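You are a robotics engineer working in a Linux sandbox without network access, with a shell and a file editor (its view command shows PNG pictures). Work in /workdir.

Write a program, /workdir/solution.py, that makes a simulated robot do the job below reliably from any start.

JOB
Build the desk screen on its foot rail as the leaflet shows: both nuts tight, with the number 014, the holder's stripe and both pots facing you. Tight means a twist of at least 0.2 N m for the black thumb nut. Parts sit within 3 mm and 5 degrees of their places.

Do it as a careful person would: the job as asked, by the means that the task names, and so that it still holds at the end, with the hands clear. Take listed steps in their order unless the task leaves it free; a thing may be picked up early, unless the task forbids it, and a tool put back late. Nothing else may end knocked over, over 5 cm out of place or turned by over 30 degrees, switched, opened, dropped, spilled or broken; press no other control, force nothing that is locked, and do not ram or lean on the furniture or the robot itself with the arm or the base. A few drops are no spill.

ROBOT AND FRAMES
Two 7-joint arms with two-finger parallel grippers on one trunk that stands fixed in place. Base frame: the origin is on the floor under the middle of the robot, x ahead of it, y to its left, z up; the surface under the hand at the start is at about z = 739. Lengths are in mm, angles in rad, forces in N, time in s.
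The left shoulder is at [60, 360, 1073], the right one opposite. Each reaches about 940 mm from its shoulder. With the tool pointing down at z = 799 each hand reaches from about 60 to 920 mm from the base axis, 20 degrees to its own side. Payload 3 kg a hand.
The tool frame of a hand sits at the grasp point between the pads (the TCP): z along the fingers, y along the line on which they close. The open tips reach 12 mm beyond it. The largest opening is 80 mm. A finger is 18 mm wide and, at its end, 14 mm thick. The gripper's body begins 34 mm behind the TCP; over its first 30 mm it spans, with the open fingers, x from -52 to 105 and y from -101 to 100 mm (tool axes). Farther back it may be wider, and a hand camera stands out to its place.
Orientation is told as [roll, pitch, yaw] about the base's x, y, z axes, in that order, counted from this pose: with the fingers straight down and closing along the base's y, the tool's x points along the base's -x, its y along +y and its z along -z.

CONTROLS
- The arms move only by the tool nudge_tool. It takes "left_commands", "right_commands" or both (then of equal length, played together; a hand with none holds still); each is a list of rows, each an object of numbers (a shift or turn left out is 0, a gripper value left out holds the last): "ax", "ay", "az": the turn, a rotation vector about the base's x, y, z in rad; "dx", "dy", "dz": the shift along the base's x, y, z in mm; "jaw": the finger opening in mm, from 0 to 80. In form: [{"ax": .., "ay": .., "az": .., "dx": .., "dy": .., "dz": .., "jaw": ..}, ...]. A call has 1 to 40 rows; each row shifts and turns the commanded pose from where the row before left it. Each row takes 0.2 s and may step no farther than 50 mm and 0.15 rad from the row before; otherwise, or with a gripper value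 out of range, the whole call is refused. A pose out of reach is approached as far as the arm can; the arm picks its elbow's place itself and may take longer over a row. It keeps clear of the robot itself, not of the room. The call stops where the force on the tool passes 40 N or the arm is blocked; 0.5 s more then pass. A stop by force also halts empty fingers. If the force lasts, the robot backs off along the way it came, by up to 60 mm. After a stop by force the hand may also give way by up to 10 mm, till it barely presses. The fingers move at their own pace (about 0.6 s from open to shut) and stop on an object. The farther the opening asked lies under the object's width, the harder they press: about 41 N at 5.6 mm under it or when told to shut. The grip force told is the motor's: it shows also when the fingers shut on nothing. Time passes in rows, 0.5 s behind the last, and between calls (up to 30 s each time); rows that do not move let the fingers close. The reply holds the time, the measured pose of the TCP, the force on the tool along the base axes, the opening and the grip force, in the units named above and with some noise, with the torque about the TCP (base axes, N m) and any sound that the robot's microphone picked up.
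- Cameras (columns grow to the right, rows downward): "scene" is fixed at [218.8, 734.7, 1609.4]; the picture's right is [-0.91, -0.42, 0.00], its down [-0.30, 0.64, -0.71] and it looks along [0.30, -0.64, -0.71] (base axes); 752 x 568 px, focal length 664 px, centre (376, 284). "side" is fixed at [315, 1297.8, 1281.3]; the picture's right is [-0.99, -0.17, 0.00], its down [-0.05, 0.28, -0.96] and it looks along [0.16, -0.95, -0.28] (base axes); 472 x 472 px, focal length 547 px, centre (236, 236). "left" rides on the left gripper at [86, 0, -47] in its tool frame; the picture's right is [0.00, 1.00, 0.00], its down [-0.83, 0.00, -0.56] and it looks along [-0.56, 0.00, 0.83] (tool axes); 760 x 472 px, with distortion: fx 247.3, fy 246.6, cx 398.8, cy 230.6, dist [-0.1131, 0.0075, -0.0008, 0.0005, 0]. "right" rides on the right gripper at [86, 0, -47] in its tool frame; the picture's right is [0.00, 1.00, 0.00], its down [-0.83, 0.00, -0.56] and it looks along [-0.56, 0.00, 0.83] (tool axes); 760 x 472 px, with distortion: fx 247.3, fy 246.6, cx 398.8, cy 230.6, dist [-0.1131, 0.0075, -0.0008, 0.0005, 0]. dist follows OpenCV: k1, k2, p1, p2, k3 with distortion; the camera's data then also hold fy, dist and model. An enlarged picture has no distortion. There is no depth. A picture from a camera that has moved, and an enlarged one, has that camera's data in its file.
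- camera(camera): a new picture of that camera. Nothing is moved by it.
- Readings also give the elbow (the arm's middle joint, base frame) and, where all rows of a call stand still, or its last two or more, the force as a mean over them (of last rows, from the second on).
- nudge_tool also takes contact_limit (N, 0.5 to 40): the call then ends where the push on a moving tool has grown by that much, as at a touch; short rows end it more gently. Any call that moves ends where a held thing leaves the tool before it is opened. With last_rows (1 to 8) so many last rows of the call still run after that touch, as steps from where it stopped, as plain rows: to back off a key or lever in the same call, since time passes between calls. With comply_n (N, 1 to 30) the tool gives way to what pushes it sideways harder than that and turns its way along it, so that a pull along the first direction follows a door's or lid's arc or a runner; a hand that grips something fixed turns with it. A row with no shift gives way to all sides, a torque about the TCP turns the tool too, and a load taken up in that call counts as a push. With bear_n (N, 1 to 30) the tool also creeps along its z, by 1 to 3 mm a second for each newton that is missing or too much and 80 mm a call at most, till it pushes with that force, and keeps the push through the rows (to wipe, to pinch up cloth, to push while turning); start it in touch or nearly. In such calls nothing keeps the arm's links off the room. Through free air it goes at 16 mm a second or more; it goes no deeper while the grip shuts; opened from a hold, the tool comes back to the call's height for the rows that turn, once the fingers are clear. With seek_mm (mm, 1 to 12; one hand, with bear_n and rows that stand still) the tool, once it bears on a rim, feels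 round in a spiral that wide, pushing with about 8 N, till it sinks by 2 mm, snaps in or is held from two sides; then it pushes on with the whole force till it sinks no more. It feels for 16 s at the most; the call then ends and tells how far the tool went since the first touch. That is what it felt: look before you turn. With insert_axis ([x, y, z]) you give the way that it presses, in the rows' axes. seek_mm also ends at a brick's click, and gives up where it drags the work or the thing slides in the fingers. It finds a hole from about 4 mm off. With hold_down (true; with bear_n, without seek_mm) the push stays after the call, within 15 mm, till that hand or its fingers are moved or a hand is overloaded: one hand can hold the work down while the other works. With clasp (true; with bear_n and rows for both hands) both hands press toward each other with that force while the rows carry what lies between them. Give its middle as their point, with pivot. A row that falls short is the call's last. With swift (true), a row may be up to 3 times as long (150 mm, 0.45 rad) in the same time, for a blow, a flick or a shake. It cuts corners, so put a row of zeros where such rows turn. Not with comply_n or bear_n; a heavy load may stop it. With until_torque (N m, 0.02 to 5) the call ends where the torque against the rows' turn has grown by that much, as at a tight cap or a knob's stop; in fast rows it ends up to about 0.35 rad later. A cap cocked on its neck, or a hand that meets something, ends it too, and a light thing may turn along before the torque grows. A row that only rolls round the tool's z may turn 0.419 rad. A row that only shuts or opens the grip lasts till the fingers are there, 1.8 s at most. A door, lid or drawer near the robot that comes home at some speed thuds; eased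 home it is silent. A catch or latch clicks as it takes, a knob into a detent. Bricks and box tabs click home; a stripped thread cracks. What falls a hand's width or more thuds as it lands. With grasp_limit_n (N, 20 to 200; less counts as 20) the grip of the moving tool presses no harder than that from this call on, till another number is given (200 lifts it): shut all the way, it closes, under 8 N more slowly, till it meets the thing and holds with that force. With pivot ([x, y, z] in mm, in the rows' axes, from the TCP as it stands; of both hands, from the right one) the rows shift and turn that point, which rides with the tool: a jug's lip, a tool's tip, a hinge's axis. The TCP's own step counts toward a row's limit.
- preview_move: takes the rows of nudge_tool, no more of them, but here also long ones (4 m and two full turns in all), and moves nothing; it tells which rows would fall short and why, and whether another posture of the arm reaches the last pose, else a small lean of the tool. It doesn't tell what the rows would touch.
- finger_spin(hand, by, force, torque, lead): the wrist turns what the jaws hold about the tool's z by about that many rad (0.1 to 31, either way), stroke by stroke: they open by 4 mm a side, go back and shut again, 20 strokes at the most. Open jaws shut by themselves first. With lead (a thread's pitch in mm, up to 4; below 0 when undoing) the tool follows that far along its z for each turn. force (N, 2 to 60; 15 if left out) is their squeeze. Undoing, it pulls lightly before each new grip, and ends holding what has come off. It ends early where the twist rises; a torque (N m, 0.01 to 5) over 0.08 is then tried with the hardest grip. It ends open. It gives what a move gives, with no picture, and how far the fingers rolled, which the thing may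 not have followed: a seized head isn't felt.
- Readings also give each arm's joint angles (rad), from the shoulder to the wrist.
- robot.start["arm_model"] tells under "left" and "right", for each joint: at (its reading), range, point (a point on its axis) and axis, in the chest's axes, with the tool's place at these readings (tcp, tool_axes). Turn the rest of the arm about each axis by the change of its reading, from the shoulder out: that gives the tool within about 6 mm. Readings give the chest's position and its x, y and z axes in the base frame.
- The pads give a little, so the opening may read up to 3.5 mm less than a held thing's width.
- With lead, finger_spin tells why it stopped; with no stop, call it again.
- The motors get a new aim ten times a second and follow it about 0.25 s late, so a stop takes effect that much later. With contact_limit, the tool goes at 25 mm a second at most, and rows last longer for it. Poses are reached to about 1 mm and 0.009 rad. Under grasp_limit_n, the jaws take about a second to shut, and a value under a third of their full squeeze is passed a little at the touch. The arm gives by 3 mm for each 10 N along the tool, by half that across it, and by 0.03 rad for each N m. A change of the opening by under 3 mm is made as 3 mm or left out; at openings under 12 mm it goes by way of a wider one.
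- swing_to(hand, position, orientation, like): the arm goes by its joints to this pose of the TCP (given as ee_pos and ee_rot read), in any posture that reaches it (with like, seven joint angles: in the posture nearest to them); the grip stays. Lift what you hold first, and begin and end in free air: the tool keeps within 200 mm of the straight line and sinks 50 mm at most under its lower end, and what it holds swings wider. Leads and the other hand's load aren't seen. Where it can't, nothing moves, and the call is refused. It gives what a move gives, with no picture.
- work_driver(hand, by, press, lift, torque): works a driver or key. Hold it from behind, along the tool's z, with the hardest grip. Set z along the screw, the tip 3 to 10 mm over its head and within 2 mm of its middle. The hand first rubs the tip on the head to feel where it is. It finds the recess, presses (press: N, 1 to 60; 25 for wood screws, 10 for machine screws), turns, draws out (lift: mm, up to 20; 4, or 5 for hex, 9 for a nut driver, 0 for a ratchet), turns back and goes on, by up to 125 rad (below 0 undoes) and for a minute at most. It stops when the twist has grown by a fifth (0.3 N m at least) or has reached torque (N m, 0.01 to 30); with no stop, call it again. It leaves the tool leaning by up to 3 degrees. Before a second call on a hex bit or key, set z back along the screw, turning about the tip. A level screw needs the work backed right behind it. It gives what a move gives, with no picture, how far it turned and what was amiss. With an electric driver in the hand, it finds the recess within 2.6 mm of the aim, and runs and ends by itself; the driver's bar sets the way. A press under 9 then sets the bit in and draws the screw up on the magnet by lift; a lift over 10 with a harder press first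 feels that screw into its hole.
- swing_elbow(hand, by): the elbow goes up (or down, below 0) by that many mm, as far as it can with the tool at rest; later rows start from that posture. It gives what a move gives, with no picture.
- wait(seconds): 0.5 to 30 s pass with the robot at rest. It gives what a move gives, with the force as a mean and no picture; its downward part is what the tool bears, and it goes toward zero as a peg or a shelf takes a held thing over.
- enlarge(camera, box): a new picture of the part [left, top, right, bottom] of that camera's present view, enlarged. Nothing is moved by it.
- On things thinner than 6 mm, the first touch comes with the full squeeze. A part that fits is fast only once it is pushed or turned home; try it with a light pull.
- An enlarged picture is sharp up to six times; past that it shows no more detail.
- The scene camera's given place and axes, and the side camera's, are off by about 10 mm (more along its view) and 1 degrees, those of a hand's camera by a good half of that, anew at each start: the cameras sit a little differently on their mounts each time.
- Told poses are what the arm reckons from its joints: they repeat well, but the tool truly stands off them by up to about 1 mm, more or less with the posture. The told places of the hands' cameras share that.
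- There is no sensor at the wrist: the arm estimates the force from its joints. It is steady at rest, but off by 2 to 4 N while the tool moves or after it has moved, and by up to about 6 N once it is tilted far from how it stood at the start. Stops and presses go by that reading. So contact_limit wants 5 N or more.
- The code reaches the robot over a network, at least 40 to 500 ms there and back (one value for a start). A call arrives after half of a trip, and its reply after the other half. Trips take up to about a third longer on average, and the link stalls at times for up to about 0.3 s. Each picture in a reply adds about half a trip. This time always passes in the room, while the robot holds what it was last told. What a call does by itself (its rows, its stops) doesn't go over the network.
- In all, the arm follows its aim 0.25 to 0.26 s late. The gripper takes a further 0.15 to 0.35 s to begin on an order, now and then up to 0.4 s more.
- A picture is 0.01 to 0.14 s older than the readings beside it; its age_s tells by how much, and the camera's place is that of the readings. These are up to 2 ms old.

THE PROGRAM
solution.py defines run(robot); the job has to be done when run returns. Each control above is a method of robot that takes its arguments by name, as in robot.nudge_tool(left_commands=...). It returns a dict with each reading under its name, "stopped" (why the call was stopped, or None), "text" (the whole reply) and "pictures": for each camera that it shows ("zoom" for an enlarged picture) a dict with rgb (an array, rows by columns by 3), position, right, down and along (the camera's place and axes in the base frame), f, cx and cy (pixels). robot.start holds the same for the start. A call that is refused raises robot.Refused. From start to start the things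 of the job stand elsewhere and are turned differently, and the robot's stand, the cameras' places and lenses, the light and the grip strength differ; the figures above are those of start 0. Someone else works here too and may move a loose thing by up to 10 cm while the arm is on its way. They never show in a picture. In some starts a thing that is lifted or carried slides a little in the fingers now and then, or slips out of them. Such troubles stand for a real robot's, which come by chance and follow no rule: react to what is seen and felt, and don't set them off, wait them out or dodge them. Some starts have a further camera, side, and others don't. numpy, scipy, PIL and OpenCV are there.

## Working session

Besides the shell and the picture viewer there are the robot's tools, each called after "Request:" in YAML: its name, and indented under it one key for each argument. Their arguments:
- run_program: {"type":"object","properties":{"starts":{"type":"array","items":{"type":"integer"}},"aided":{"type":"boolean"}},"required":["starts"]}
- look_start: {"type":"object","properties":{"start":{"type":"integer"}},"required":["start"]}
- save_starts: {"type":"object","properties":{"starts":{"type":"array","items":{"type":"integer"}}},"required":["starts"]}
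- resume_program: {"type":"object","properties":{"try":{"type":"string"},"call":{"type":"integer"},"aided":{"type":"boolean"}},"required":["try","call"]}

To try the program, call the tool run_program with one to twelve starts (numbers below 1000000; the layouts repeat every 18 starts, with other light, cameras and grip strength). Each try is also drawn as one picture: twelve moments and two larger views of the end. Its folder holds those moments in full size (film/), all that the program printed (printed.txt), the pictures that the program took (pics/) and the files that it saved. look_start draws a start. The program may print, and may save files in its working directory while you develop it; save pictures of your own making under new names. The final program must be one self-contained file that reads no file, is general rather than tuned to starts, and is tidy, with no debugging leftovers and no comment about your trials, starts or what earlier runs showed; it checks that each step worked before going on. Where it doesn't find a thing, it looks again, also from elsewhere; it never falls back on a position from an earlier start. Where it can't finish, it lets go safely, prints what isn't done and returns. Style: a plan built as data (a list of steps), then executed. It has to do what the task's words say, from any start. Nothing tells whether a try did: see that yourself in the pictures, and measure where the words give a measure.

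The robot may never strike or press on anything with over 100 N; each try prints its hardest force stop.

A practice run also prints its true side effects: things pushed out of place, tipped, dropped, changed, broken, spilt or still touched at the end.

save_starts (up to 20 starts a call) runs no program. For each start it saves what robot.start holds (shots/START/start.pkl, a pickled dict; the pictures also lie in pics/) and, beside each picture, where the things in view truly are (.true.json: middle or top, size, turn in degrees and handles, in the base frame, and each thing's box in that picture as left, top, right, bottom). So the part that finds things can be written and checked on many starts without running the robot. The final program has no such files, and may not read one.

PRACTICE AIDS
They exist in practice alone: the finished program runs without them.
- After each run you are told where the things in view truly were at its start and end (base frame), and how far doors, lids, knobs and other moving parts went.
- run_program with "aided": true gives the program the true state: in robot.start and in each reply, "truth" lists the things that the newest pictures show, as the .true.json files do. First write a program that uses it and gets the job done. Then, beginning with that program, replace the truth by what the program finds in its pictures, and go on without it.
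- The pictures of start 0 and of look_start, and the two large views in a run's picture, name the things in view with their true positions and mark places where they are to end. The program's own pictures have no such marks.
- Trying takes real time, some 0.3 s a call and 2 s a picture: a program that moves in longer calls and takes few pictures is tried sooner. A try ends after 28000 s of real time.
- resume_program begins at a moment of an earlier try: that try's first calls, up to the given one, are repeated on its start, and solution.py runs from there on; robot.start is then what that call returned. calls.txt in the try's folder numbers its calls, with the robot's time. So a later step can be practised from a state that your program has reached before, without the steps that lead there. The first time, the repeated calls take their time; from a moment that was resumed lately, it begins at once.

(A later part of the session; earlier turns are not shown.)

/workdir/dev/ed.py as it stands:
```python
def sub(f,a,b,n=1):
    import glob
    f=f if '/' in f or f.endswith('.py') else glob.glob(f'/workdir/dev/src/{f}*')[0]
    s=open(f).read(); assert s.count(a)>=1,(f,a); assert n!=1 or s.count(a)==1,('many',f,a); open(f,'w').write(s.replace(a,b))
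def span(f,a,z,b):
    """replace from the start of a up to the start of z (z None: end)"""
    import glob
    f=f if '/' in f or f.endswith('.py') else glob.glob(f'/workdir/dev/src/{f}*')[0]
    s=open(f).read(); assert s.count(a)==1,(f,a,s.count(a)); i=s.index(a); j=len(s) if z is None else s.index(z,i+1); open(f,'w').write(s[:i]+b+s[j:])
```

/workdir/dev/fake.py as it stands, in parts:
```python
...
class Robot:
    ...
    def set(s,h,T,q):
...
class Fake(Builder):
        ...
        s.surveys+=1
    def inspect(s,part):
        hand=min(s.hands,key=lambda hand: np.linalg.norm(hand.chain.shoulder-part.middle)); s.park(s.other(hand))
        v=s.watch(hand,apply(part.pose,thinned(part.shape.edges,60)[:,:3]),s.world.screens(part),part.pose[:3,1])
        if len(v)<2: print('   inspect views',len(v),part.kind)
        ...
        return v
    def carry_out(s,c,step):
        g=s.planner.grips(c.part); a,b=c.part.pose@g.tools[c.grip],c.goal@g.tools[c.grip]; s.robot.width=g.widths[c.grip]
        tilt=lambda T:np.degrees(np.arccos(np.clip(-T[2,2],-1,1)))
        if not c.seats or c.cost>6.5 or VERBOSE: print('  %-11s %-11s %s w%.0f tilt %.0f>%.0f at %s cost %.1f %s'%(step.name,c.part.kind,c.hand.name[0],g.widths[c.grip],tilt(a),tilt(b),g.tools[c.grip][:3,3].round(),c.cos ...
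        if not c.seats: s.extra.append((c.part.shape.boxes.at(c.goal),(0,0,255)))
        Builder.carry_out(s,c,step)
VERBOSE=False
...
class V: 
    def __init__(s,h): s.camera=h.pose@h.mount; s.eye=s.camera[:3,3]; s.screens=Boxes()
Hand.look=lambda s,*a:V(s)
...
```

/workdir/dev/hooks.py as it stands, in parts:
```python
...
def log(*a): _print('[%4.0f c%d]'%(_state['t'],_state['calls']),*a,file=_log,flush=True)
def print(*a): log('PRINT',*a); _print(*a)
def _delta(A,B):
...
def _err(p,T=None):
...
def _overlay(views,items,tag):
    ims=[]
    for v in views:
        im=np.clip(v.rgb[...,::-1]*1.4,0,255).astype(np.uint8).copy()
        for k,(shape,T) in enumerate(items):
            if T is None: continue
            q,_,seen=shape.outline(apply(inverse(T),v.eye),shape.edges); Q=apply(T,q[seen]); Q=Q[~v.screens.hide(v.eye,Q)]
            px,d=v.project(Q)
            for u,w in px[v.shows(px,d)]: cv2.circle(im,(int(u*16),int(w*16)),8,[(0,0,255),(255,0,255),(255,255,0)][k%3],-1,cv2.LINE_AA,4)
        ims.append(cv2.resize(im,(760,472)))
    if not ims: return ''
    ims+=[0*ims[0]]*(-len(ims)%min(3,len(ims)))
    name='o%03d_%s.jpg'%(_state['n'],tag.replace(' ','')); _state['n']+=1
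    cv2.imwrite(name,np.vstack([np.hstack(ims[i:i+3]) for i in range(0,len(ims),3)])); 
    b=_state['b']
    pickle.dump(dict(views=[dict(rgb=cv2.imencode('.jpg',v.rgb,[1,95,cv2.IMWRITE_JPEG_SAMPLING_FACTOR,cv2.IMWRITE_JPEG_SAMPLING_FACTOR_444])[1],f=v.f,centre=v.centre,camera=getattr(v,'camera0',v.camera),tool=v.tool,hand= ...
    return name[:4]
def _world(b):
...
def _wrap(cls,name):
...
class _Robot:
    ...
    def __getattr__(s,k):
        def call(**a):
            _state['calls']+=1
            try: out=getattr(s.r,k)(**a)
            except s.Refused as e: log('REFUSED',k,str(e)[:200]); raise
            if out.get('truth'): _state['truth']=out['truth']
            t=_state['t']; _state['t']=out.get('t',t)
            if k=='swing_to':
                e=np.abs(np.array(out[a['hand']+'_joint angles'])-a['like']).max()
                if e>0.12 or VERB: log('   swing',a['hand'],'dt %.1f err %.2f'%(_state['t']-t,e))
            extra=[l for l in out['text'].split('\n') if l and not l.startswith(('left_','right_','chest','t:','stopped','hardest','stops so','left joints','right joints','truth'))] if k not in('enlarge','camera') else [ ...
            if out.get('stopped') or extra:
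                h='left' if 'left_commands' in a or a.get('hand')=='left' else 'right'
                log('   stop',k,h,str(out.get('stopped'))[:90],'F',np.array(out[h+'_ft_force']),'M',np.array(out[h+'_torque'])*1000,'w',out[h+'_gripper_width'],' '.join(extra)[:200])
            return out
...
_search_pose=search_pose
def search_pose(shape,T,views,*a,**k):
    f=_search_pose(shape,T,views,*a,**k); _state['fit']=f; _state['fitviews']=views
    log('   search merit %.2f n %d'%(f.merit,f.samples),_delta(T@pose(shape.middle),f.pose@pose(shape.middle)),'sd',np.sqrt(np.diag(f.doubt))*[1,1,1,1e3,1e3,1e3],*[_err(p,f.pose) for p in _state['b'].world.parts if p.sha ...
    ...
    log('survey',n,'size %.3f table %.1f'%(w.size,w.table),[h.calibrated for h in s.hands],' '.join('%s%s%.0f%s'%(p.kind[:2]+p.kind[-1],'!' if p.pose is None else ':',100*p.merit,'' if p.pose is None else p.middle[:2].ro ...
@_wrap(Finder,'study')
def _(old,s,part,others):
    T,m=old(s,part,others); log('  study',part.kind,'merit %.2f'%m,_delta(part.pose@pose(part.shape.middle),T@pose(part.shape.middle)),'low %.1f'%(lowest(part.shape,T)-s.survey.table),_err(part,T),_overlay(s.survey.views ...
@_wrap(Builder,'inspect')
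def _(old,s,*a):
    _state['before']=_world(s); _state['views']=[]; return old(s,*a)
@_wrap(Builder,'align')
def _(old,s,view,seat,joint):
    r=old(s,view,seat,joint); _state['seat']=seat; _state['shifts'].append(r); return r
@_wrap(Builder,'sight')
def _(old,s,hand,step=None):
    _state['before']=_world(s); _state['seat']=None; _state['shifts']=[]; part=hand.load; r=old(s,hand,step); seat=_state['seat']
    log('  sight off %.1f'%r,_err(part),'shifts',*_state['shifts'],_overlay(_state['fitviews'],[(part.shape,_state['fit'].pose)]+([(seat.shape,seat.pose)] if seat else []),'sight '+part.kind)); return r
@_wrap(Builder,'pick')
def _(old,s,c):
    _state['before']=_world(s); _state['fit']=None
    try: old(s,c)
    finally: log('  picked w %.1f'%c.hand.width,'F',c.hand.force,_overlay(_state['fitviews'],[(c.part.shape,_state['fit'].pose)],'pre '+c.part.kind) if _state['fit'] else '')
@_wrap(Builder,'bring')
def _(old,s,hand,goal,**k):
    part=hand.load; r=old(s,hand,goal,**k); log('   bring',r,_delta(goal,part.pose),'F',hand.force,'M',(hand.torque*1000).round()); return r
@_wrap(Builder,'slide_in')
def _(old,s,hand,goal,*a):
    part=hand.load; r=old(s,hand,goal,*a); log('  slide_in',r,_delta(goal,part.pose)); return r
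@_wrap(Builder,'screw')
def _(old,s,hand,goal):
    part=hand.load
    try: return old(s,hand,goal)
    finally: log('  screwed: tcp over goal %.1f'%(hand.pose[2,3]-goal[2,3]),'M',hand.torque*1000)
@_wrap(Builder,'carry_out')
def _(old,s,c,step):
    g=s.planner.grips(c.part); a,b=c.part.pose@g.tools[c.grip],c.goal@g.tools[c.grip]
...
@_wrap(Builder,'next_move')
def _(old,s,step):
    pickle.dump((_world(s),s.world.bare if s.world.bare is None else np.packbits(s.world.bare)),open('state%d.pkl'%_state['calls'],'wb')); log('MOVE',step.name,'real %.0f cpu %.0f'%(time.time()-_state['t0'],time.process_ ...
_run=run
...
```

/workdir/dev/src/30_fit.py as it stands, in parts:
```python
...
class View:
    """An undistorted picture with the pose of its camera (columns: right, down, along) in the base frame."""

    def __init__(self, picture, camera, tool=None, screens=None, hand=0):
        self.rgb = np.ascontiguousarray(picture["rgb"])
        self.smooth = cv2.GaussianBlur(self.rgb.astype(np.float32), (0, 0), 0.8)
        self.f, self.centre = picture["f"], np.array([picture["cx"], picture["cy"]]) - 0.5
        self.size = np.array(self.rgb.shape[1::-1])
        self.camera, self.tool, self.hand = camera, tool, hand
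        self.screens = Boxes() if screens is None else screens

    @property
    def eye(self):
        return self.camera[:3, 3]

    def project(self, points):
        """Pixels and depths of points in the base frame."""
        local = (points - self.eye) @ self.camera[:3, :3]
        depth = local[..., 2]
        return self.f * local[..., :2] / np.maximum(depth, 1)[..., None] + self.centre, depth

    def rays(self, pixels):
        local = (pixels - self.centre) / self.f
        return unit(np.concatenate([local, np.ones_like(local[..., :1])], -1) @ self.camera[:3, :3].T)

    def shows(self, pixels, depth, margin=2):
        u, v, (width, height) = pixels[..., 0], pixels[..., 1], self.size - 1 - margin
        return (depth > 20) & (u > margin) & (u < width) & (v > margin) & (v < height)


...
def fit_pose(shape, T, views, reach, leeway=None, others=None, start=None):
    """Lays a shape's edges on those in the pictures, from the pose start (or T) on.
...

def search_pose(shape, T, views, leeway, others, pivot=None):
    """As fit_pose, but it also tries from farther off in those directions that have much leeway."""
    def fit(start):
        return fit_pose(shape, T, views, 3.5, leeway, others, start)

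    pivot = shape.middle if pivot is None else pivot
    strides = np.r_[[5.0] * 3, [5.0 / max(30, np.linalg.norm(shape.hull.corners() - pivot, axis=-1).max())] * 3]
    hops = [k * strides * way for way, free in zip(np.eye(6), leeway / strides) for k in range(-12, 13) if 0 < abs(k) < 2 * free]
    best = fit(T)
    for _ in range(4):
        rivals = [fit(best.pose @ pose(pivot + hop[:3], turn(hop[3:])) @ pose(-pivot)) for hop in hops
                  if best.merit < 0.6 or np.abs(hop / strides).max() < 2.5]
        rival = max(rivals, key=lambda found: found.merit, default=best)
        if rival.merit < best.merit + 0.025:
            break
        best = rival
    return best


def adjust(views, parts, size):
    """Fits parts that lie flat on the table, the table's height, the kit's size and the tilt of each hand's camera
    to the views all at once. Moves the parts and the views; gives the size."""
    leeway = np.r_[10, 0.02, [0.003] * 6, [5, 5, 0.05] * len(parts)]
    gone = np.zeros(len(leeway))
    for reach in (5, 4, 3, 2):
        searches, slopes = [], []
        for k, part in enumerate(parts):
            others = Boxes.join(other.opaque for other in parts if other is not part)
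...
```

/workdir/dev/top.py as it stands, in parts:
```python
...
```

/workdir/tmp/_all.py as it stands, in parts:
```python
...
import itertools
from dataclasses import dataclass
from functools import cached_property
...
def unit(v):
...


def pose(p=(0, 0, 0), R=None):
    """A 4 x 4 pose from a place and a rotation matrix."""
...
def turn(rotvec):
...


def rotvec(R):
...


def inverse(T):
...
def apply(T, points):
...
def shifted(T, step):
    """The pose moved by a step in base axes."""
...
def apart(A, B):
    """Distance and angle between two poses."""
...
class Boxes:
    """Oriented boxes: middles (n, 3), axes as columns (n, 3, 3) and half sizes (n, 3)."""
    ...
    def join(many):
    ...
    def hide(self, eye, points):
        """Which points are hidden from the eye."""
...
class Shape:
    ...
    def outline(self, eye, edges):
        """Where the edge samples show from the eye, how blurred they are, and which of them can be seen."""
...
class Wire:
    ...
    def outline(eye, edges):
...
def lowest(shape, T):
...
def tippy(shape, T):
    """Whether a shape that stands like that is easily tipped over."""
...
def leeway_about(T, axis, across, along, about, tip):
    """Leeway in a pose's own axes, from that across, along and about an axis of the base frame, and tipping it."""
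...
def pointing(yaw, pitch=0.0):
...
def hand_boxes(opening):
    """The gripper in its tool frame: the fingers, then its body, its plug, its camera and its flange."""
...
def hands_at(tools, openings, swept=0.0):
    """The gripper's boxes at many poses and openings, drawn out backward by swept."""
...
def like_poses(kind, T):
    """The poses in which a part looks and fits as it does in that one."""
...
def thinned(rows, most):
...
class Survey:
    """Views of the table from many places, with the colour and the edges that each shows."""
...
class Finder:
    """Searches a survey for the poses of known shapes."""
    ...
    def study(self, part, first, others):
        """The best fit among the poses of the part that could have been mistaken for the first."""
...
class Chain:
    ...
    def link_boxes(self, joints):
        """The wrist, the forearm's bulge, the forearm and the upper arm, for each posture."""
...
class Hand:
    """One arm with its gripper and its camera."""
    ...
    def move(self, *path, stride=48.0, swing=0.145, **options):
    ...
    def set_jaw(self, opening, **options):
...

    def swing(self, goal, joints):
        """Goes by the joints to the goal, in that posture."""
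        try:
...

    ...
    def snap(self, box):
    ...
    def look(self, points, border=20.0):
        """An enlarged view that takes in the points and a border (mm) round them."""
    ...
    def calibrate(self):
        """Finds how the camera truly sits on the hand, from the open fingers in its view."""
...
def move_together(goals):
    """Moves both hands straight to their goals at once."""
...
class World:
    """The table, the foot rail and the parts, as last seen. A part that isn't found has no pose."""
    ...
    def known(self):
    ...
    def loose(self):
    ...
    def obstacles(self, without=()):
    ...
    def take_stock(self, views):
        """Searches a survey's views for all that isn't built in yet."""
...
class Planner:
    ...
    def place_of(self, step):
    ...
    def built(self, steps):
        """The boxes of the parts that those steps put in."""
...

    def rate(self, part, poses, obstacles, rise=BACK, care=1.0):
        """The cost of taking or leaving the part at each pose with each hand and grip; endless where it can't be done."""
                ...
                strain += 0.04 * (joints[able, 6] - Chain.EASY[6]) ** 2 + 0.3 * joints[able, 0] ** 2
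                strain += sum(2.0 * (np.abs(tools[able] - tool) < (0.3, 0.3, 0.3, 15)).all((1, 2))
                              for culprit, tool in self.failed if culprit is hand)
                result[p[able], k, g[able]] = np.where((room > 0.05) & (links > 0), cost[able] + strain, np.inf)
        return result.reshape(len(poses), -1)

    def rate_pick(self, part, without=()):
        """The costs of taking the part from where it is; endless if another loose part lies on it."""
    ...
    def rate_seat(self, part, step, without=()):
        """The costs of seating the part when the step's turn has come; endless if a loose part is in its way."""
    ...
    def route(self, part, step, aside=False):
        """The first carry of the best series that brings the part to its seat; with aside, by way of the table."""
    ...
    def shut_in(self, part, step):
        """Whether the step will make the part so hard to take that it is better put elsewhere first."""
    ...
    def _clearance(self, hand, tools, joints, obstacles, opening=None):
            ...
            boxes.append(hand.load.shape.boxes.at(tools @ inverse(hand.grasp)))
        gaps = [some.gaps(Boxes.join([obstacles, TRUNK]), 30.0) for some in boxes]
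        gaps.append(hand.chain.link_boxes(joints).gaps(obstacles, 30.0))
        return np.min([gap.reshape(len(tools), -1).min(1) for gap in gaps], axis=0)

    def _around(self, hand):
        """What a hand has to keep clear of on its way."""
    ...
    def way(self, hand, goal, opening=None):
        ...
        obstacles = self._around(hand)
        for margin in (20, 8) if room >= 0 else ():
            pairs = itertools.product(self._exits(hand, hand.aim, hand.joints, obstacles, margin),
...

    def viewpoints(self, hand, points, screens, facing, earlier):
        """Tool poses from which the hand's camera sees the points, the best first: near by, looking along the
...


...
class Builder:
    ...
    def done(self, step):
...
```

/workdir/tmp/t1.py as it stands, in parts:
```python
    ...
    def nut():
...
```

```bash
cd /workdir/dev; cat > src/55_subject.py <<'P'
class Subject:
    """The edges of some parts round a point, and how well pictures would pin those parts down."""

    def __init__(self, parts, point, radius, screens):
        self.pieces = []
        for part in parts:
            edges = part.shape.edges[np.linalg.norm(apply(part.pose, part.shape.edges[:, :3]) - point, axis=1) < radius]
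            others = Boxes.join([screens] + [other.opaque for other in parts if other is not part])
            self.pieces += [(part, thinned(edges, 100), others)] * (len(edges) > 1)
        self.points = np.concatenate([apply(part.pose, edges[:, :3]) for part, edges, _ in self.pieces])
        self.front = parts[0].pose[:3, 1] * (parts[0].kind in MARKED)

    def insight(self, camera):
        """For each part, the inverse covariance of its shift and its turn (in mm at its rim) after one picture."""
        eye, result = camera[:3, 3], []
        for part, edges, others in self.pieces:
            points, _, seen = part.shape.outline(apply(inverse(part.pose), eye), edges)
            points = apply(part.pose, points)
            (x, y, z), lever, sight = apply(inverse(camera), points).T, points - points.mean(0), points.mean(0) - eye
            seen &= (np.abs(x) < z) & (y > -0.75 * z) & (y < 0.75 * z - np.minimum(np.abs(x), 0.45 * z)) & ~others.hide(eye, points)
            across = unit(np.cross(edges[:, 3:6] @ part.pose[:3, :3].T, points - eye))
            slope = np.c_[across, np.cross(lever, across) / np.linalg.norm(lever, axis=1).max()][seen] / (0.5 + z[seen, None] / 400)
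            doubt = np.linalg.inv(slope.T @ slope + np.eye(6) / 10 ** 2) + 0.3 ** 2 * np.eye(6)
            doubt[:3, :3] += np.outer(sight, sight) * 0.007 ** 2
            result.append(np.linalg.inv(doubt))
        return np.array(result)

    def worth(self, cameras, earlier):
        """How good each camera's picture would be beside those of the earlier cameras."""
        def facing(camera):
            return abs(unit(self.points.mean(0) - camera[:3, 3]) @ self.front)

        def sharpness(insights):
            return -np.log(np.trace(np.linalg.inv(insights), axis1=-2, axis2=-1)).mean(1)
        insights = np.array([self.insight(camera) for camera in cameras])
        worth = sharpness(insights + sum(map(self.insight, earlier))) + 0.2 * sharpness(insights)
        worth += [2.5 * max(map(facing, [camera, *earlier])) for camera in cameras]
        return np.where(sharpness(insights) > -5.5, worth, -np.inf)
P
python3 - <<'P'
from ed import *
span('60','    def viewpoints',None,'''    def viewpoints(self, hand, subject, earlier):
        """Tool poses from which the hand's camera adds the most to the earlier views of the subject, the best first."""
        tools = []
        for yaw, dip, distance in itertools.product(np.arange(-7, 9) * np.pi / 8, (0.42, 0.7, 0.95, 1.2), (190, 270, 380, 520)):
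            R, sight = pointing(yaw, min(0, dip - 0.75)), distance * turn(yaw * Z) @ turn(dip * Y) @ X
            tools.append(pose(subject.points.mean(0) - sight - R @ hand.mount[:3, 3], R))
        tools = np.array(tools)
        joints, room = hand.chain.reach(tools)
        free = (room > 0.15) & (self._clearance(hand, tools, joints, self._around(hand), OPEN) > 24)
        if not free.any():
            return []
        tools, joints = tools[free], joints[free]
        score = subject.worth(tools @ hand.mount, [view.camera for view in earlier]) + self.random.uniform(0, 0.1, len(tools))
        score -= 0.12 * np.abs(joints - hand.joints).max(1) + self._failures(hand, tools, 60)
        return tools[np.argsort(-score)[:np.isfinite(score).sum()]]
''')
sub('60','''                strain += sum(2.0 * (np.abs(tools[able] - tool) < (0.3, 0.3, 0.3, 15)).all((1, 2))
                              for culprit, tool in self.failed if culprit is hand)
''','''                strain += 2 * self._failures(hand, tools[able], 15)
''')
sub('60','''    def rate(self, part, poses''','''    def _failures(self, hand, tools, near):
        """How often the hand has met trouble near each of these poses."""
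        return sum((np.abs(tools - tool) < (0.3, 0.3, 0.3, near)).all((1, 2)) for culprit, tool in self.failed if culprit is hand)

    def rate(self, part, poses''')
sub('60','''some.gaps(Boxes.join([obstacles, TRUNK]), 30.0)''','''some.gaps(Boxes.join([obstacles, TRUNK]), 32.0)''')
sub('60','''link_boxes(joints).gaps(obstacles, 30.0)''','''link_boxes(joints).gaps(obstacles, 32.0)''')
sub('60','for margin in (20, 8) if','for margin in (30, 18, 8) if')
P
cat > src/70_skills.py <<'P'
# ---------------------------------------------------------------- looking, carrying and fitting

SURVEY_HEIGHT = 1160.0
STATIONS = [((480, 60, 0), (480, -480, 0)), ((480, 270, 0), (480, -270, 0)), ((480, 480, 0), (480, -60, 0)),
            ((640, 500, -90), (620, -30, 90)), ((660, 260, -90), (660, -260, 90)),
            ((620, 30, -90), (640, -500, 90))]  # x, y and yaw of the left and the right hand
PECKS = [(0, 0), (0, 0), (1.3, 0), (-1.3, 0), (0, 1.3), (0, -1.3)]  # where a part is tried, beside where its seat is seen
NUT_PITCH, NUT_TORQUE = 1.0, 0.35


class Trouble(Exception):
    """A move or a check has failed."""


class Builder:
    def __init__(self, robot):
        self.robot, self.hands = robot, [Hand(robot, name) for name in ("left", "right")]
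        self.world, self.surveys = World(), 0
        self.planner = Planner(self.world, self.hands)

    def other(self, hand):
        return self.hands[hand is self.hands[0]]

    # ---- moving

    @staticmethod
    def check_hold(hand):
        part = hand.load
        if part and hand.width < 1.5:
            hand.load = part.pose = None
            raise Trouble(f"the {part.kind} has slipped out of the fingers")

    def check_move(self, hand):
        self.check_hold(hand)
        if hand.stopped:
            raise Trouble(f"the {hand.name} arm stopped: {hand.stopped}")

    def go(self, hand, *path, **options):
        """A move that should meet nothing."""
        hand.move(*path, **options)
        self.check_move(hand)

    def travel(self, hand, goal, jaw=None):
        """Goes to the goal round all that is known. False if there is no way."""
        jaw = None if hand.load else jaw or OPEN
        way = self.planner.way(hand, goal, jaw)
        if way is None:
            return False
        stages, postures = way
        with self.planner.attempt(hand, goal):
            if apart(hand.aim, stages[0])[0] > 1:
                self.go(hand, stages[0], stride=35)
            if jaw and abs(jaw - hand.jaw) > 1:
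                hand.set_jaw(jaw)
            for stage, joints in zip(stages[1:], postures[1:]):
                hand.swing(stage, joints)
                self.check_move(hand)
            self.go(hand, goal, goal, stride=35)
        return True

    def reach(self, hand, goal, jaw=None):
        self.park(self.other(hand))
        if not self.travel(hand, goal, jaw):
            raise Trouble(f"the {hand.name} hand finds no free way")

    def park(self, hand):
        if apart(hand.aim, hand.parking)[0] > 10 and not self.travel(hand, hand.parking):
            raise Trouble(f"the {hand.name} hand finds no way to stand clear")

    def bring(self, hand, goal, **options):
        """Moves what the hand holds straight to the goal. False if it was stopped."""
        arrived = hand.move(goal @ inverse(hand.load.pose) @ hand.aim, **{"swing": 0.05, **options})
        self.check_hold(hand)
        return arrived

    # ---- looking

    def survey(self):
        """Looks the table over with both hands' cameras, each time from other places."""
        if self.world.foot:
            for hand in self.hands:
                self.park(hand)
        elif not self.surveys:
            move_together({hand: pose((*hand.pose[:2, 3], SURVEY_HEIGHT), DOWN) for hand in self.hands})
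        views, shift = [], self.planner.random.uniform((-60, -50, -20), (20, 50, 20)) * (self.surveys > 0)
        for station in STATIONS:
            move_together({hand: pose(shift + (x, y, SURVEY_HEIGHT), pointing(np.radians(yaw)))
                           for hand, (x, y, yaw) in zip(self.hands, station)})
            for hand in self.hands:
                hand.calibrate()
                views.append(hand.snap([185, 35, 615, 302]))
        move_together({hand: hand.parking for hand in self.hands})
        self.surveys += 1
        self.world.take_stock(views)
        for hand, view in zip(self.hands, views[-2:]):
            hand.mount = inverse(view.tool) @ view.camera

    def watch(self, hand, subject, count=2):
        """Close views of the subject from different sides."""
        views = []
        for _ in range(count):
            if any(self.travel(hand, tool) for tool in self.planner.viewpoints(hand, subject, views)[:3]):
                views.append(hand.look(subject.points))
                views[-1].screens = Boxes.join([views[-1].screens, self.other(hand).gripper])
        return views

    def align(self, views, seat, joint):
        """Shifts the views so that they show the seat where that is known to be."""
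        leeway = (1.5, 1.5, 1.2, 0.003, 0.003, 0.7 / seat.shape.hull.half[0, 0])
        for view in views:
            fit = fit_pose(seat.shape, seat.pose, [view], 3.5, leeway, self.world.screens(seat))
            view.shift((joint - apply(fit.pose @ inverse(seat.pose), joint)) * (fit.merit > 0.3))

    def meetings(self, part, step):
        """The points where the part meets its seats, each with that seat."""
        seats = [other for other in self.world.known if other.fixed and other.kind == step.seat]
        return [(min(seats, key=lambda seat: np.linalg.norm(seat.middle - joint)), joint)
                for joint in apply(part.pose, self.world.size * np.array(step.joints))]

    def inspect(self, part, step=None):
        """Makes sure from near by where and how a part lies; with a step, how it sits on that step's seat."""
        world = self.world
        kin = [other for other in world.parts if other is part or {part.kind, other.kind} <= set(TILES) and not other.fixed]
        for _ in kin:
            hand = min(self.hands, key=lambda hand: np.linalg.norm(hand.chain.shoulder - part.middle)
                       + 0.3 * np.linalg.norm(hand.pose[:3, 3] - part.middle))
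            self.park(self.other(hand))
            screens = world.screens(part)
            views = self.watch(hand, Subject([part], part.middle, np.inf, screens))
            if not views:
                return
            if step:
                self.align(views, *self.meetings(part, step)[0])
            finder = Finder(Survey(views, world.table, world.greys))
            fit, seen = max(((finder.study(other, part.pose, screens), other) for other in kin), key=lambda item: item[0].evidence)
            if fit.merit > 0.25:
                part.pose, seen.pose = seen.pose, fit.pose
            if fit.merit <= 0.25 or part.pose is None:
                break
            if seen is part:
                return
        part.pose = None
        raise Trouble(f"the {part.kind} isn't where it was")

    def glance(self, hand):
        """A view of the held part by that hand's own camera."""
        edges = hand.load.shape.edges[:, :3]
        return hand.look(apply(hand.load.pose, edges[np.linalg.norm(apply(inverse(hand.grasp), edges)[:, :2], axis=1) < 70]), 15)

    def find_held(self, hand, views, expected):
        """Fits the held part, which can only have slid or turned between the pads."""
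        part = hand.load
        for slide, swing in ((4, 0.05), (15, 0.2), (50, 0.4)):
            leeway = leeway_about(expected, hand.pose[:3, 1], slide, 1.5, swing, 0.006)
            fit = search_pose(part.shape, expected, views, leeway, self.world.screens(part), hand.grasp[:3, 3])
            if fit.merit > 0.55:
                break
        return fit

    def sight(self, hand, step=None):
        """Finds with both hands' cameras how the held part stands to its seat. Gives how far off it was."""
        part, helper, views = hand.load, self.other(hand), []
        meetings = sorted(self.meetings(part, step), key=lambda item: hand.side * item[1][1]) if step else [(part, part.middle)]
        for count, (seat, joint) in zip((2, 1), meetings):
            screens = Boxes.join([hand.boxes] + [other.opaque for other in self.world.known if other not in (part, seat)])
            new = self.watch(helper, Subject([part, seat], joint, 85, screens), count)
            new += [self.glance(hand)] if len(meetings) == 1 else []
            if step:
                self.align(new, seat, joint)
            views += new
        fit = self.find_held(hand, views, part.pose)
        if fit.merit < 0.25:
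            raise Trouble(f"the held {part.kind} can't be made out")
        corners = part.shape.hull.corners()[0]
        off = np.linalg.norm(apply(fit.pose, corners) - apply(part.pose, corners), axis=1).max()
        part.pose, hand.grasp = fit.pose, inverse(fit.pose) @ hand.pose
        return off

    def hangs_back(self, hand, step, before):
        """How far the held part's joints have been pushed up in the fingers since the glance before."""
        joints, heights = self.world.size * np.array(step.joints), []
        for view in (before, self.glance(hand)):
            fit = self.find_held(hand, [view], view.tool @ inverse(hand.grasp))
            heights.append(apply(fit.pose, joints)[:, 2] - apply(view.tool @ inverse(hand.grasp), joints)[:, 2])
        return (heights[1] - heights[0]).max()

    # ---- taking and leaving

    def opening(self, part, tool, width):
        """The widest opening up to 12 mm a side that keeps the fingers off the other things."""
        openings = np.minimum(width + np.array([24, 18, 13, 8]), OPEN)
        boxes = hands_at(np.array([tool] * len(openings)), openings, BACK)
        gaps = boxes.gaps(self.world.obstacles([part])[1:], 4.0).reshape(len(openings), -1).min(1)
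        return openings[np.argmax(gaps > gaps.max() - 0.5)]

    def pick(self, carry):
        hand, part, grips = carry.hand, carry.part, self.planner.grips(carry.part)
        grip, width = grips.tools[carry.grip], grips.widths[carry.grip]
        self.reach(hand, part.pose @ grip @ pose(-BACK * Z), self.opening(part, part.pose @ grip, width))
        edges = part.shape.edges[:, :3]
        view = hand.look(apply(part.pose, edges[np.linalg.norm(edges - grip[:3, 3], axis=1) < 60]))
        fit = search_pose(part.shape, part.pose, [view], leeway_about(part.pose, Z, 3, 0.5, 0.02, 0.003), self.world.screens(part))
        if fit.support < 0.35:
            part.pose = None
            raise Trouble(f"the {part.kind} isn't under the hand")
        part.pose = fit.pose
        self.go(hand, part.pose @ grip @ pose(-(BACK - 8) * Z))
        self.go(hand, part.pose @ grip, stride=5, contact_limit=10)
        hand.set_jaw(0, grasp_limit_n=30 if part.kind in POTS else 200)
        if not -3.8 < hand.width - width < 2.5:
            raise Trouble(f"the fingers have missed the {part.kind}")
        miss = inverse(part.pose @ grip) @ hand.pose
        hand.load, hand.grip = part, carry.grip
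        hand.grasp = grip @ pose(miss[:3, 3] * (1, 0, 1), turn(rotvec(miss[:3, :3]) * Y))
        self.go(hand, *[shifted(hand.aim, rise * Z) for rise in (2, 5, 9, 14, 20, 30, BACK)])

    def release(self, hand):
        """Opens the fingers and draws them back."""
        part, hand.load = hand.load, None
        hand.set_jaw(self.opening(part, hand.pose, hand.width))
        self.go(hand, hand.aim @ pose(-BACK * Z), stride=12)

    def set_down(self, carry):
        hand, part = carry.hand, carry.part
        self.reach(hand, shifted(carry.goal, BACK * Z) @ hand.grasp)
        if tippy(part.shape, carry.goal):
            self.sight(hand)
        if self.bring(hand, shifted(carry.goal, 8 * Z), stride=5, contact_limit=8):
            self.bring(hand, shifted(carry.goal, -4 * Z), stride=1.5, contact_limit=6)
        self.release(hand)
        part.pose = carry.goal

    def slide_in(self, hand, step, goal):
        """Lowers the held part into its seat by feel. False if it is held up."""
        part, depth = hand.load, step.depth * self.world.size

        def height():
            return part.pose[2, 3] - goal[2, 3]
        before = self.glance(hand)
        for ahead, up, stride in ((step.ahead, 8, 5), (0, 5, 3), (0, -7, 2)):
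            if not self.bring(hand, goal @ pose((0, -ahead, depth + up)), stride=stride, contact_limit=7):
                break
        if height() > depth - 2.5 or part.kind != "nut" and self.hangs_back(hand, step, before) > 3.5:
            return False
        if part.kind == "nut":
            return True
        if height() < 9 or self.bring(hand, shifted(goal, 6 * Z), stride=5, contact_limit=12):
            self.bring(hand, shifted(goal, -3 * Z), stride=2, contact_limit=10)
        return height() < 3

    def seat(self, carry, step):
        hand, part = carry.hand, carry.part
        over = carry.goal @ pose((0, -step.ahead, step.depth * self.world.size + HOVER))
        self.reach(hand, over @ hand.grasp)
        for peck in PECKS:
            for _ in range(3):
                off = self.sight(hand, step)
                self.bring(hand, over, stride=8)
                if off < 6:
                    break
            self.park(self.other(hand))
            if self.slide_in(hand, step, carry.goal @ pose((*peck, 0))):
                break
            self.go(hand, shifted(hand.aim, (over[2, 3] - part.pose[2, 3]) * Z), stride=8)
            self.bring(hand, over, stride=8)
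        else:
            raise Trouble(f"the {part.kind} doesn't go in")
        if part.kind == "nut":
            self.screw(hand, step, carry.goal)
        self.release(hand)
        part.pose, part.fixed = carry.goal, True
        if part.kind in MARKED or part.kind in POTS:
            self.confirm(part, step)

    def confirm(self, part, step):
        """Looks whether a part that merely rests in its seat is there, the right way round. If not, it counts as loose."""
        part.fixed = False
        self.inspect(part, step)
        part.fixed = self.planner.in_place(part, step)

    # ---- the nuts

    def nut_height(self, hand, nut, step, goal):
        """How far over its place the hand's camera sees the nut on its stud."""
        nut.pose = shifted(goal, 3 * Z)
        view = hand.look(apply(nut.pose, nut.shape.edges[:, :3]))
        self.align([view], *self.meetings(nut, step)[0])
        fit = search_pose(nut.shape, nut.pose, [view], np.array([0.7, 0.7, 4, 0.01, 0.01, 0.01]), self.world.screens(nut))
        nut.pose = fit.pose if fit.support > 0.3 else None
        if nut.pose is None:
            raise Trouble("the nut has come off its stud")
        return fit.pose[2, 3] - goal[2, 3]

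    def twist(self, hand):
        """Turns what is between the fingers on with the hardest grip. Gives the torque that it withstands."""
        hand.set_jaw(0, grasp_limit_n=200)
        slack = hand.steady_torque()
        hand.move(hand.aim @ pose(R=turn(0.7 * Z)), swing=0.04)
        return (hand.steady_torque() - slack) @ -hand.pose[:3, 2]

    def screw(self, hand, step, goal):
        """Runs the held nut down its stud and tightens it. Ends holding it."""
        nut, hand.load = hand.load, None
        grips = self.planner.grips(nut)
        home = pose((*hand.pose[:2, 3], (goal @ grips.tools[hand.grip])[2, 3] + 1), hand.pose[:3, :3])
        hand.use("finger_spin", by=2.5, lead=NUT_PITCH, force=35)
        snug = False
        for _ in range(8):
            height = self.nut_height(hand, nut, step, goal)
            self.go(hand, pose(home[:3, 3] + max(height, 0 if snug else 3.5) * Z, hand.aim[:3, :3]), stride=3)
            if snug and height < 3:
                self.go(hand, hand.aim @ pose(R=turn(-0.7 * Z)))
                if self.twist(hand) > 0.17:
                    break
            hand.use("finger_spin", by=31, lead=NUT_PITCH, torque=NUT_TORQUE, force=35)
            snug = bool(hand.stopped)
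        else:
            print(f"The {step.name} may not be tight.")
        hand.load = nut

    # ---- the steps

    def carry_out(self, carry, step):
        tool = self.planner.grips(carry.part).tools[carry.grip]
        if not carry.hand.load:
            with self.planner.attempt(carry.hand, carry.part.pose @ tool):
                self.pick(carry)
        with self.planner.attempt(carry.hand, carry.goal @ tool):
            if carry.seats:
                self.seat(carry, step)
            else:
                self.set_down(carry)

    def advance(self, part, step, aside=False, depth=0):
        """Takes the part one carry further, or else clears away what keeps it from that."""
        if not any(hand.load for hand in self.hands):
            if self.planner.in_place(part, step, 2.0) and not aside:
                self.confirm(part, step)
            else:
                self.inspect(part)
        if part.fixed:
            return
        carry = self.planner.route(part, step, aside)
        if carry:
            return self.carry_out(carry, step)
        blocker = self.planner.blocker(part, step) if depth < 3 and not any(hand.load for hand in self.hands) else None
        if blocker is None:
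            raise Trouble(f"there is no way to move the {part.kind}")
        self.advance(blocker, LAST_STEP[blocker.kind], True, depth + 1)

    def next_move(self, step, tidy):
        """One move toward the end of the step. With tidy, it first moves away what the step would shut in."""
        world, planner = self.world, self.planner
        for hand in self.hands:
            if hand.load:
                own = hand.load.kind == step.kind
                return self.advance(hand.load, step if own else LAST_STEP[hand.load.kind], not own)
        if not any(part.kind == step.kind for part in world.loose):
            raise Trouble(f"no {step.kind} is in sight")
        part = min((part for part in world.loose if part.kind == step.kind),
                   key=lambda part: min(50, (planner.rate_pick(part) + planner.rate_seat(part, step)).min())
                   + min(50, planner.rate_pick(part).min()))
        for other in world.loose:
            if tidy and other is not part and planner.shut_in(other, step):
                return self.advance(other, LAST_STEP[other.kind], True)
        self.advance(part, step)

    def part_of(self, step):
        """The part that the step has built in, if it is done."""
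        return next((part for part in self.world.known if part.fixed and self.planner.in_place(part, step)), None)

    def recover(self):
        """Frees the empty hands, and looks the table over if both are empty."""
        for hand in self.hands:
            if not hand.load and hand.jaw == 0:
                self.release(hand)
        if not any(hand.load for hand in self.hands):
            self.survey()

    def perform(self, step):
        """Works at the step till it is done. False if it gives up."""
        troubles, upset = 0, False
        for _ in range(30):
            if self.part_of(step) or troubles > 8:
                break
            try:
                if upset:
                    self.recover()
                upset = False
                self.next_move(step, tidy=troubles < 4)
            except (Trouble, self.robot.Refused) as trouble:
                print(f"{step.name}: {trouble}")
                troubles, upset = troubles + 1, True
        return self.part_of(step) is not None

    def review(self):
        """Looks the finished screen over for parts that later moves have knocked off. True if all is in place."""
        for step in PLAN:
            if step.kind in MARKED or step.kind in POTS:
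                with suppress(Trouble):
                    self.confirm(self.part_of(step), step)
                if not self.part_of(step):
                    return False
        return True

    def stand_clear(self):
        """Sets down what the hands still hold and takes them out of the way."""
        for hand in sorted(self.hands, key=lambda hand: hand.load is None):
            with suppress(Trouble, self.robot.Refused):
                if hand.load:
                    self.advance(hand.load, LAST_STEP[hand.load.kind], True)
            with suppress(Trouble, self.robot.Refused):
                if hand.load:
                    drop = lowest(hand.load.shape, hand.load.pose) - self.world.table + 3
                    hand.move(shifted(hand.aim, -drop * Z), stride=4, contact_limit=6)
                if hand.jaw == 0:
                    self.release(hand)
                self.park(hand)
P
cat > src/80_run.py <<'P'
def run(robot):
    builder = Builder(robot)
    builder.survey()
    if len(builder.world.loose) < len(KIT):
        builder.survey()
    for _ in range(3):
        if not all(builder.perform(step) for step in PLAN) or builder.review():
            break
    builder.stand_clear()
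    undone = [step.name for step in PLAN if not builder.part_of(step)]
    print("Not done: " + ", ".join(undone) if undone else "The desk screen is built.")
P
python3 - <<'P'
from ed import *
sub('00','from dataclasses','from contextlib import contextmanager, suppress\nfrom dataclasses')
sub('60','''    def _failures(''','''    def in_place(self, part, step, slack=1.0):
        return part.kind == step.kind and any(max(np.array(apart(T, self.place_of(step))) / (4.0, 0.1)) < slack
                                              for T in like_poses(part.kind, part.pose))

    @contextmanager
    def attempt(self, hand, tool):
        """Remembers the hand's goal if it meets trouble, so that later plans differ."""
        self.failed.append((hand, tool))
        yield
        self.failed.pop()

    def _failures(''')
sub('30','''    def project(self''','''    def shift(self, step):
        self.camera, self.screens = shifted(self.camera, step), self.screens.at(pose(step))

    def project(self''')
sub('40','''    @property
    def boxes(self):
        return Boxes.join([hand_boxes(self.width).at(self.pose), self.chain.link_boxes(self.joints[None])])
''','''    @property
    def gripper(self):
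        return hand_boxes(self.width).at(self.pose)

    @property
    def boxes(self):
        return Boxes.join([self.gripper, self.chain.link_boxes(self.joints[None])])
''')
sub('40','''    def swing(self''','''    def steady_torque(self):
        """The mean torque at rest."""
        return np.mean([self.robot.wait(seconds=1.0)[f"{self.name}_torque"] for _ in range(6)], axis=0)

    def swing(self''')
span('30','def search_pose','def adjust','''def search_pose(shape, T, views, leeway, others, pivot=None):
    """As fit_pose, but it also tries from farther off in those directions that have much leeway."""
    def fit(start):
        return fit_pose(shape, T, views, 3.0, leeway, others, start)

    pivot = shape.middle if pivot is None else pivot
    strides = np.r_[[4.5] * 3, [4.5 / max(30, np.linalg.norm(shape.hull.corners() - pivot, axis=-1).max())] * 3]
    hops = [k * strides * way for way, free in zip(np.eye(6), leeway / strides) for k in range(-24, 25) if 0 < abs(k) < 2 * free]
    best = fit(T)
    for _ in range(4):
        rivals = [fit(best.pose @ pose(pivot + hop[:3], turn(hop[3:])) @ pose(-pivot)) for hop in hops]
        rival = max(rivals, key=lambda found: found.evidence, default=best)
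        if rival.evidence <= 1.08 * best.evidence:
            break
        best = rival
    return best


''')
# hooks
span('hooks.py',"@_wrap(Finder,'study')","@_wrap(Builder,'pick')",'''@_wrap(Finder,'study')
def _(old,s,part,first,others):
    f=old(s,part,first,others); _state['studies'].append((f,part,first,s.survey)); return f
@_wrap(Builder,'inspect')
def _(old,s,*a):
    _state['before']=_world(s); _state['views']=[]; _state['studies']=[]; _state['shifts']=[]
    try: return old(s,*a)
    finally:
        for _,g in itertools.groupby(_state['studies'],key=lambda x:id(x[3])):
            g=list(g); f,part,first,sv=max(g,key=lambda x:x[0].evidence); T=f.pose
            log('  confirm' if len(a)>1 else '  study',part.kind,'merit %.2f'%f.merit,*(['ev',*['%.0f'%x[0].evidence for x in g]] if len(g)>1 else []),_delta(first@pose(part.shape.middle),T@pose(part.shape.middle)),'low %.1f'%(lowest(part.shape,T)-sv.table),_err(part,T),_overlay(sv.views,[(part.shape,T)],'study '+part.kind))
@_wrap(View,'shift')
def _(old,s,step):
    _state['shifts'].append(step); return old(s,step)
@_wrap(Builder,'sight')
def _(old,s,hand,step=None):
    _state['before']=_world(s); _state['shifts']=[]; part=hand.load; r=-1
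    try: r=old(s,hand,step); return r
    finally: log('  sight off %.1f'%r,_err(part),'shifts',*_state['shifts'],_overlay(_state['fitviews'],[(part.shape,_state['fit'].pose)]+[(p.shape,p.pose) for p in s.world.known if step and p.fixed and p.kind==step.seat],'sight '+part.kind))
@_wrap(Builder,'hangs_back')
def _(old,s,hand,step,before):
    _state['before']=_world(s); r=old(s,hand,step,before); log('  hangs_back %.1f'%r,_overlay([before]+_state['fitviews'],[(hand.load.shape,_state['fit'].pose)],'hang '+hand.load.kind)); return r
@_wrap(Builder,'nut_height')
def _(old,s,hand,nut,*a):
    _state['before']=_world(s); r=-99
    try: r=old(s,hand,nut,*a); return r
    finally: log('  nut height %.1f'%r,_overlay(_state['fitviews'],[(nut.shape,_state['fit'].pose)],'height nut'))
@_wrap(Builder,'twist')
def _(old,s,hand):
    r=old(s,hand); log('  twist %.2f'%r); return r
''')
sub('hooks.py','''def _(old,s,hand,goal,*a):
    part=hand.load; r=old(s,hand,goal,*a); log('  slide_in\'''','''def _(old,s,hand,step,goal):
    part=hand.load; r=old(s,hand,step,goal); log('  slide_in\'''')
sub('hooks.py','''def _(old,s,hand,goal):
    part=hand.load
    try: return old(s,hand,goal)''','''def _(old,s,hand,step,goal):
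    part=hand.load
    try: return old(s,hand,step,goal)''')
sub('hooks.py','''def _(old,s,step):
    pickle''','''def _(old,s,step,tidy):
    pickle''')
sub('hooks.py','time.process_time())); return old(s,step)','time.process_time())); return old(s,step,tidy)')
sub('hooks.py',"[(0,0,255),(255,0,255),(255,255,0)][k%3]","[(255,255,0),(255,0,255),(0,0,255)][k%3]")
sub('hooks.py',"if k not in('enlarge','camera')","if k not in('enlarge','camera','wait')")
span('fake.py','    def inspect(s,part)','    def carry_out','''    def inspect(s,part,step=None):
        hand=min(s.hands,key=lambda hand: np.linalg.norm(hand.chain.shoulder-part.middle)+.3*np.linalg.norm(hand.pose[:3,3]-part.middle)); s.park(s.other(hand))
        s.watch(hand,Subject([part],part.middle,np.inf,s.world.screens(part)))
    def watch(s,hand,subject,count=2):
        v=Builder.watch(s,hand,subject,count); T=subject.pieces[0][0].pose
        sd=np.sqrt(np.trace(np.linalg.inv(sum(subject.insight(x.camera) for x in v)),axis1=1,axis2=2)) if v else np.array([99])
        if len(v)<count or sd.max()>(3 if count>1 else 8) or VERBOSE: print('   views',subject.pieces[0][0].kind,len(subject.pieces),hand.name[0],sd,*[((x.eye-subject.points.mean(0))@T[:3,:3]).round() for x in v])
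        return v
    def screw(s,*a): pass
''')
sub('fake.py',"s.screens=Boxes()","s.screens=Boxes(); s.tool=h.pose\n    def shift(s,step): pass")
P
time python3 fake.py 7
```

```text
LAYOUT 7
   views post 1 r [1.85] [-68.  13. 177.] [-67. -14. 177.]
  left post   post        r w25 tilt 0>0 at [ -0.   0. 232.] cost 3.7 SEAT
   views post 2 l [1.52 1.36] [ 290. -191.  155.] [329. 223. 335.]
   views caddy 1 r [0.99] [ 42.  54. 177.] [152. 194. 110.]
   views cup 1 r [0.91] [ -1. -69. 177.] [-53. 135. 122.]
  cup         cup         r w59 tilt 23>23 at [ 0. -8. 70.] cost 9.9 to [ 501. -330.] up [0. 0. 1.]
   views caddy 1 r [0.93] [  8. -68. 177.] [127. 163. 174.]
  caddy       caddy       r w59 tilt 45>45 at [  0. -12.  31.] cost 14.3 to [ 492. -518.] up [0. 0. 1.]
   views post 1 r [2.22] [-69.  -1. 177.] [-110. -112.  220.]
  right post  post        r w25 tilt 0>0 at [ -0.   0. 232.] cost 3.5 SEAT
   views post 2 l [1.47 1.27] [-242.   46.  110.] [-287. -195.  155.]
   views pocket rail 1 l [2.11] [  18. -109.  155.] [-108.   25.  155.]
  pocket rail pocket rail r w13 tilt 0>0 at [-0.  0. 23.] cost 7.6 to [ 791. -506.] up [0. 0. 1.]
   views panel 1 l [1.23] [239. -60. 110.] [ 38. 152. 220.]
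  lower panel panel       l w13 tilt 0>0 at [-0.  0. 84.] cost 3.7 SEAT
   views panel 2 r [1.11 1.01] [145. -95.  77.] [144.  97.  77.]
   views panel 2 r [14.67  9.07] [ 397. -261.  212.]
   views pocket rail 1 r [2.18] [170. -33.  77.] [142.  29. 122.]
  pocket rail pocket rail r w13 tilt 0>0 at [-0.  0. 23.] cost 3.4 SEAT
   views pocket rail 2 l [1.03 1.02] [-144.  -97.   77.] [-121.   80.  122.]
   views pocket rail 2 l [99]
   views panel 1 l [1.33] [239. -60. 110.] [211. 127. 110.]
  upper panel panel       l w13 tilt 0>0 at [-0.  0. 84.] cost 3.5 SEAT
   views panel 2 r [1.11 1.01] [145. -95.  77.] [144.  97.  77.]
   views panel 2 r [14.67  9.07] [ 397. -261.  212.]
   views top rail 1 l [3.51] [ -27. -155.  220.] [  45. -202.  174.]
  top rail    top rail    l w28 tilt 0>0 at [-0.  0. 15.] cost 4.5 SEAT
   views top rail 2 r [1.03 0.96] [143. -27. 122.] [ 95. 145.  77.]
   views top rail 2 r [10.96  9.45] [ 397. -261.  212.]
   views nut 1 r [1.86] [ 45. -52. 177.] [-21.  65. 177.]
  left nut    nut         r w29 tilt 0>0 at [ 0.  0. 16.] cost 4.9 SEAT
   views nut 2 l [6.67 1.42] [-227. -262.  155.] [ 156. -310.  155.]
   views nut 1 r [3.01] [-21. 108. 155.] [-61.  92. 155.]
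  right nut   nut         r w29 tilt 0>0 at [ 0. -0. 16.] cost 4.8 SEAT
   views nut 2 l [6.72 1.75] [ 231. -259.  155.] [ -20. -346.  155.]
   views holder 1 r [1.42] [ 21. 172.  77.] [140.  39. 122.]
  holder      holder      l w25 tilt 0>0 at [-0.  0. 15.] cost 4.1 SEAT
   views holder 2 r [2.25 1.61] [  70. -340.  155.] [340.  70. 155.]
   views holder 1 l [1.33] [ 33. 170.  77.] [-108.  -22.  155.]
   views tile 0 1 l [0.9] [-49. 166.  77.] [139.  41. 122.]
  tile 0      tile 0      r w6 tilt 0>0 at [-0.  0. 45.] cost 3.7 SEAT
   views tile 0 2 l [1.2  1.84] [-287. -195.  155.] [-290.  191.  155.]
   views tile 0 1 r [1.07] [  29. -142.  122.] [-144.  -97.   77.]
   views tile 1 1 r [0.9] [ 18. 173.  77.] [173. -18.  77.]
  tile 1      tile 1      l w6 tilt 0>0 at [-0.  0. 45.] cost 3.6 SEAT
   views tile 1 2 r [1.25 2.09] [  70. -340.  155.] [340.  70. 155.]
   views tile 1 1 l [1.09] [ -33. -170.   77.] [ 58. -38. 177.]
   views tile 4 1 l [0.92] [-49. 166.  77.] [166.  49.  77.]
  tile 4      tile 4      r w6 tilt 0>0 at [-0.  0. 45.] cost 3.7 SEAT
   views tile 4 2 l [1.22 2.11] [-287. -195.  155.] [-290.  191.  155.]
   views tile 4 1 r [1.04] [  29. -142.  122.] [-120.  -82.  122.]
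   views caddy 1 r [0.89] [ 63. -27. 177.] [  1. 173.  77.]
  caddy       caddy       r w59 tilt 23>23 at [  0. -11.  31.] cost 5.7 SEAT
   views caddy 2 l [2.52 2.92] [-340.  -70.  155.] [-185.  -38.  485.]
   views caddy 1 l [0.98] [  29. -142.  122.] [-96. -20. 252.]
   views cup 1 r [0.93] [-57. -39. 177.] [109. -21. 155.]
  cup         cup         r w59 tilt 23>23 at [  0. -11.  70.] cost 5.3 SEAT
   views cup 2 l [2.86 3.86] [-285.  -59.  245.] [-185.  -38.  485.]
   views cup 1 r [1.02] [  29. -142.  122.] [ 96.  20. 252.]
  cpu 36 sim 1336 swings 253
real	0m36.447s
user	0m36.161s
sys	0m0.444s
```

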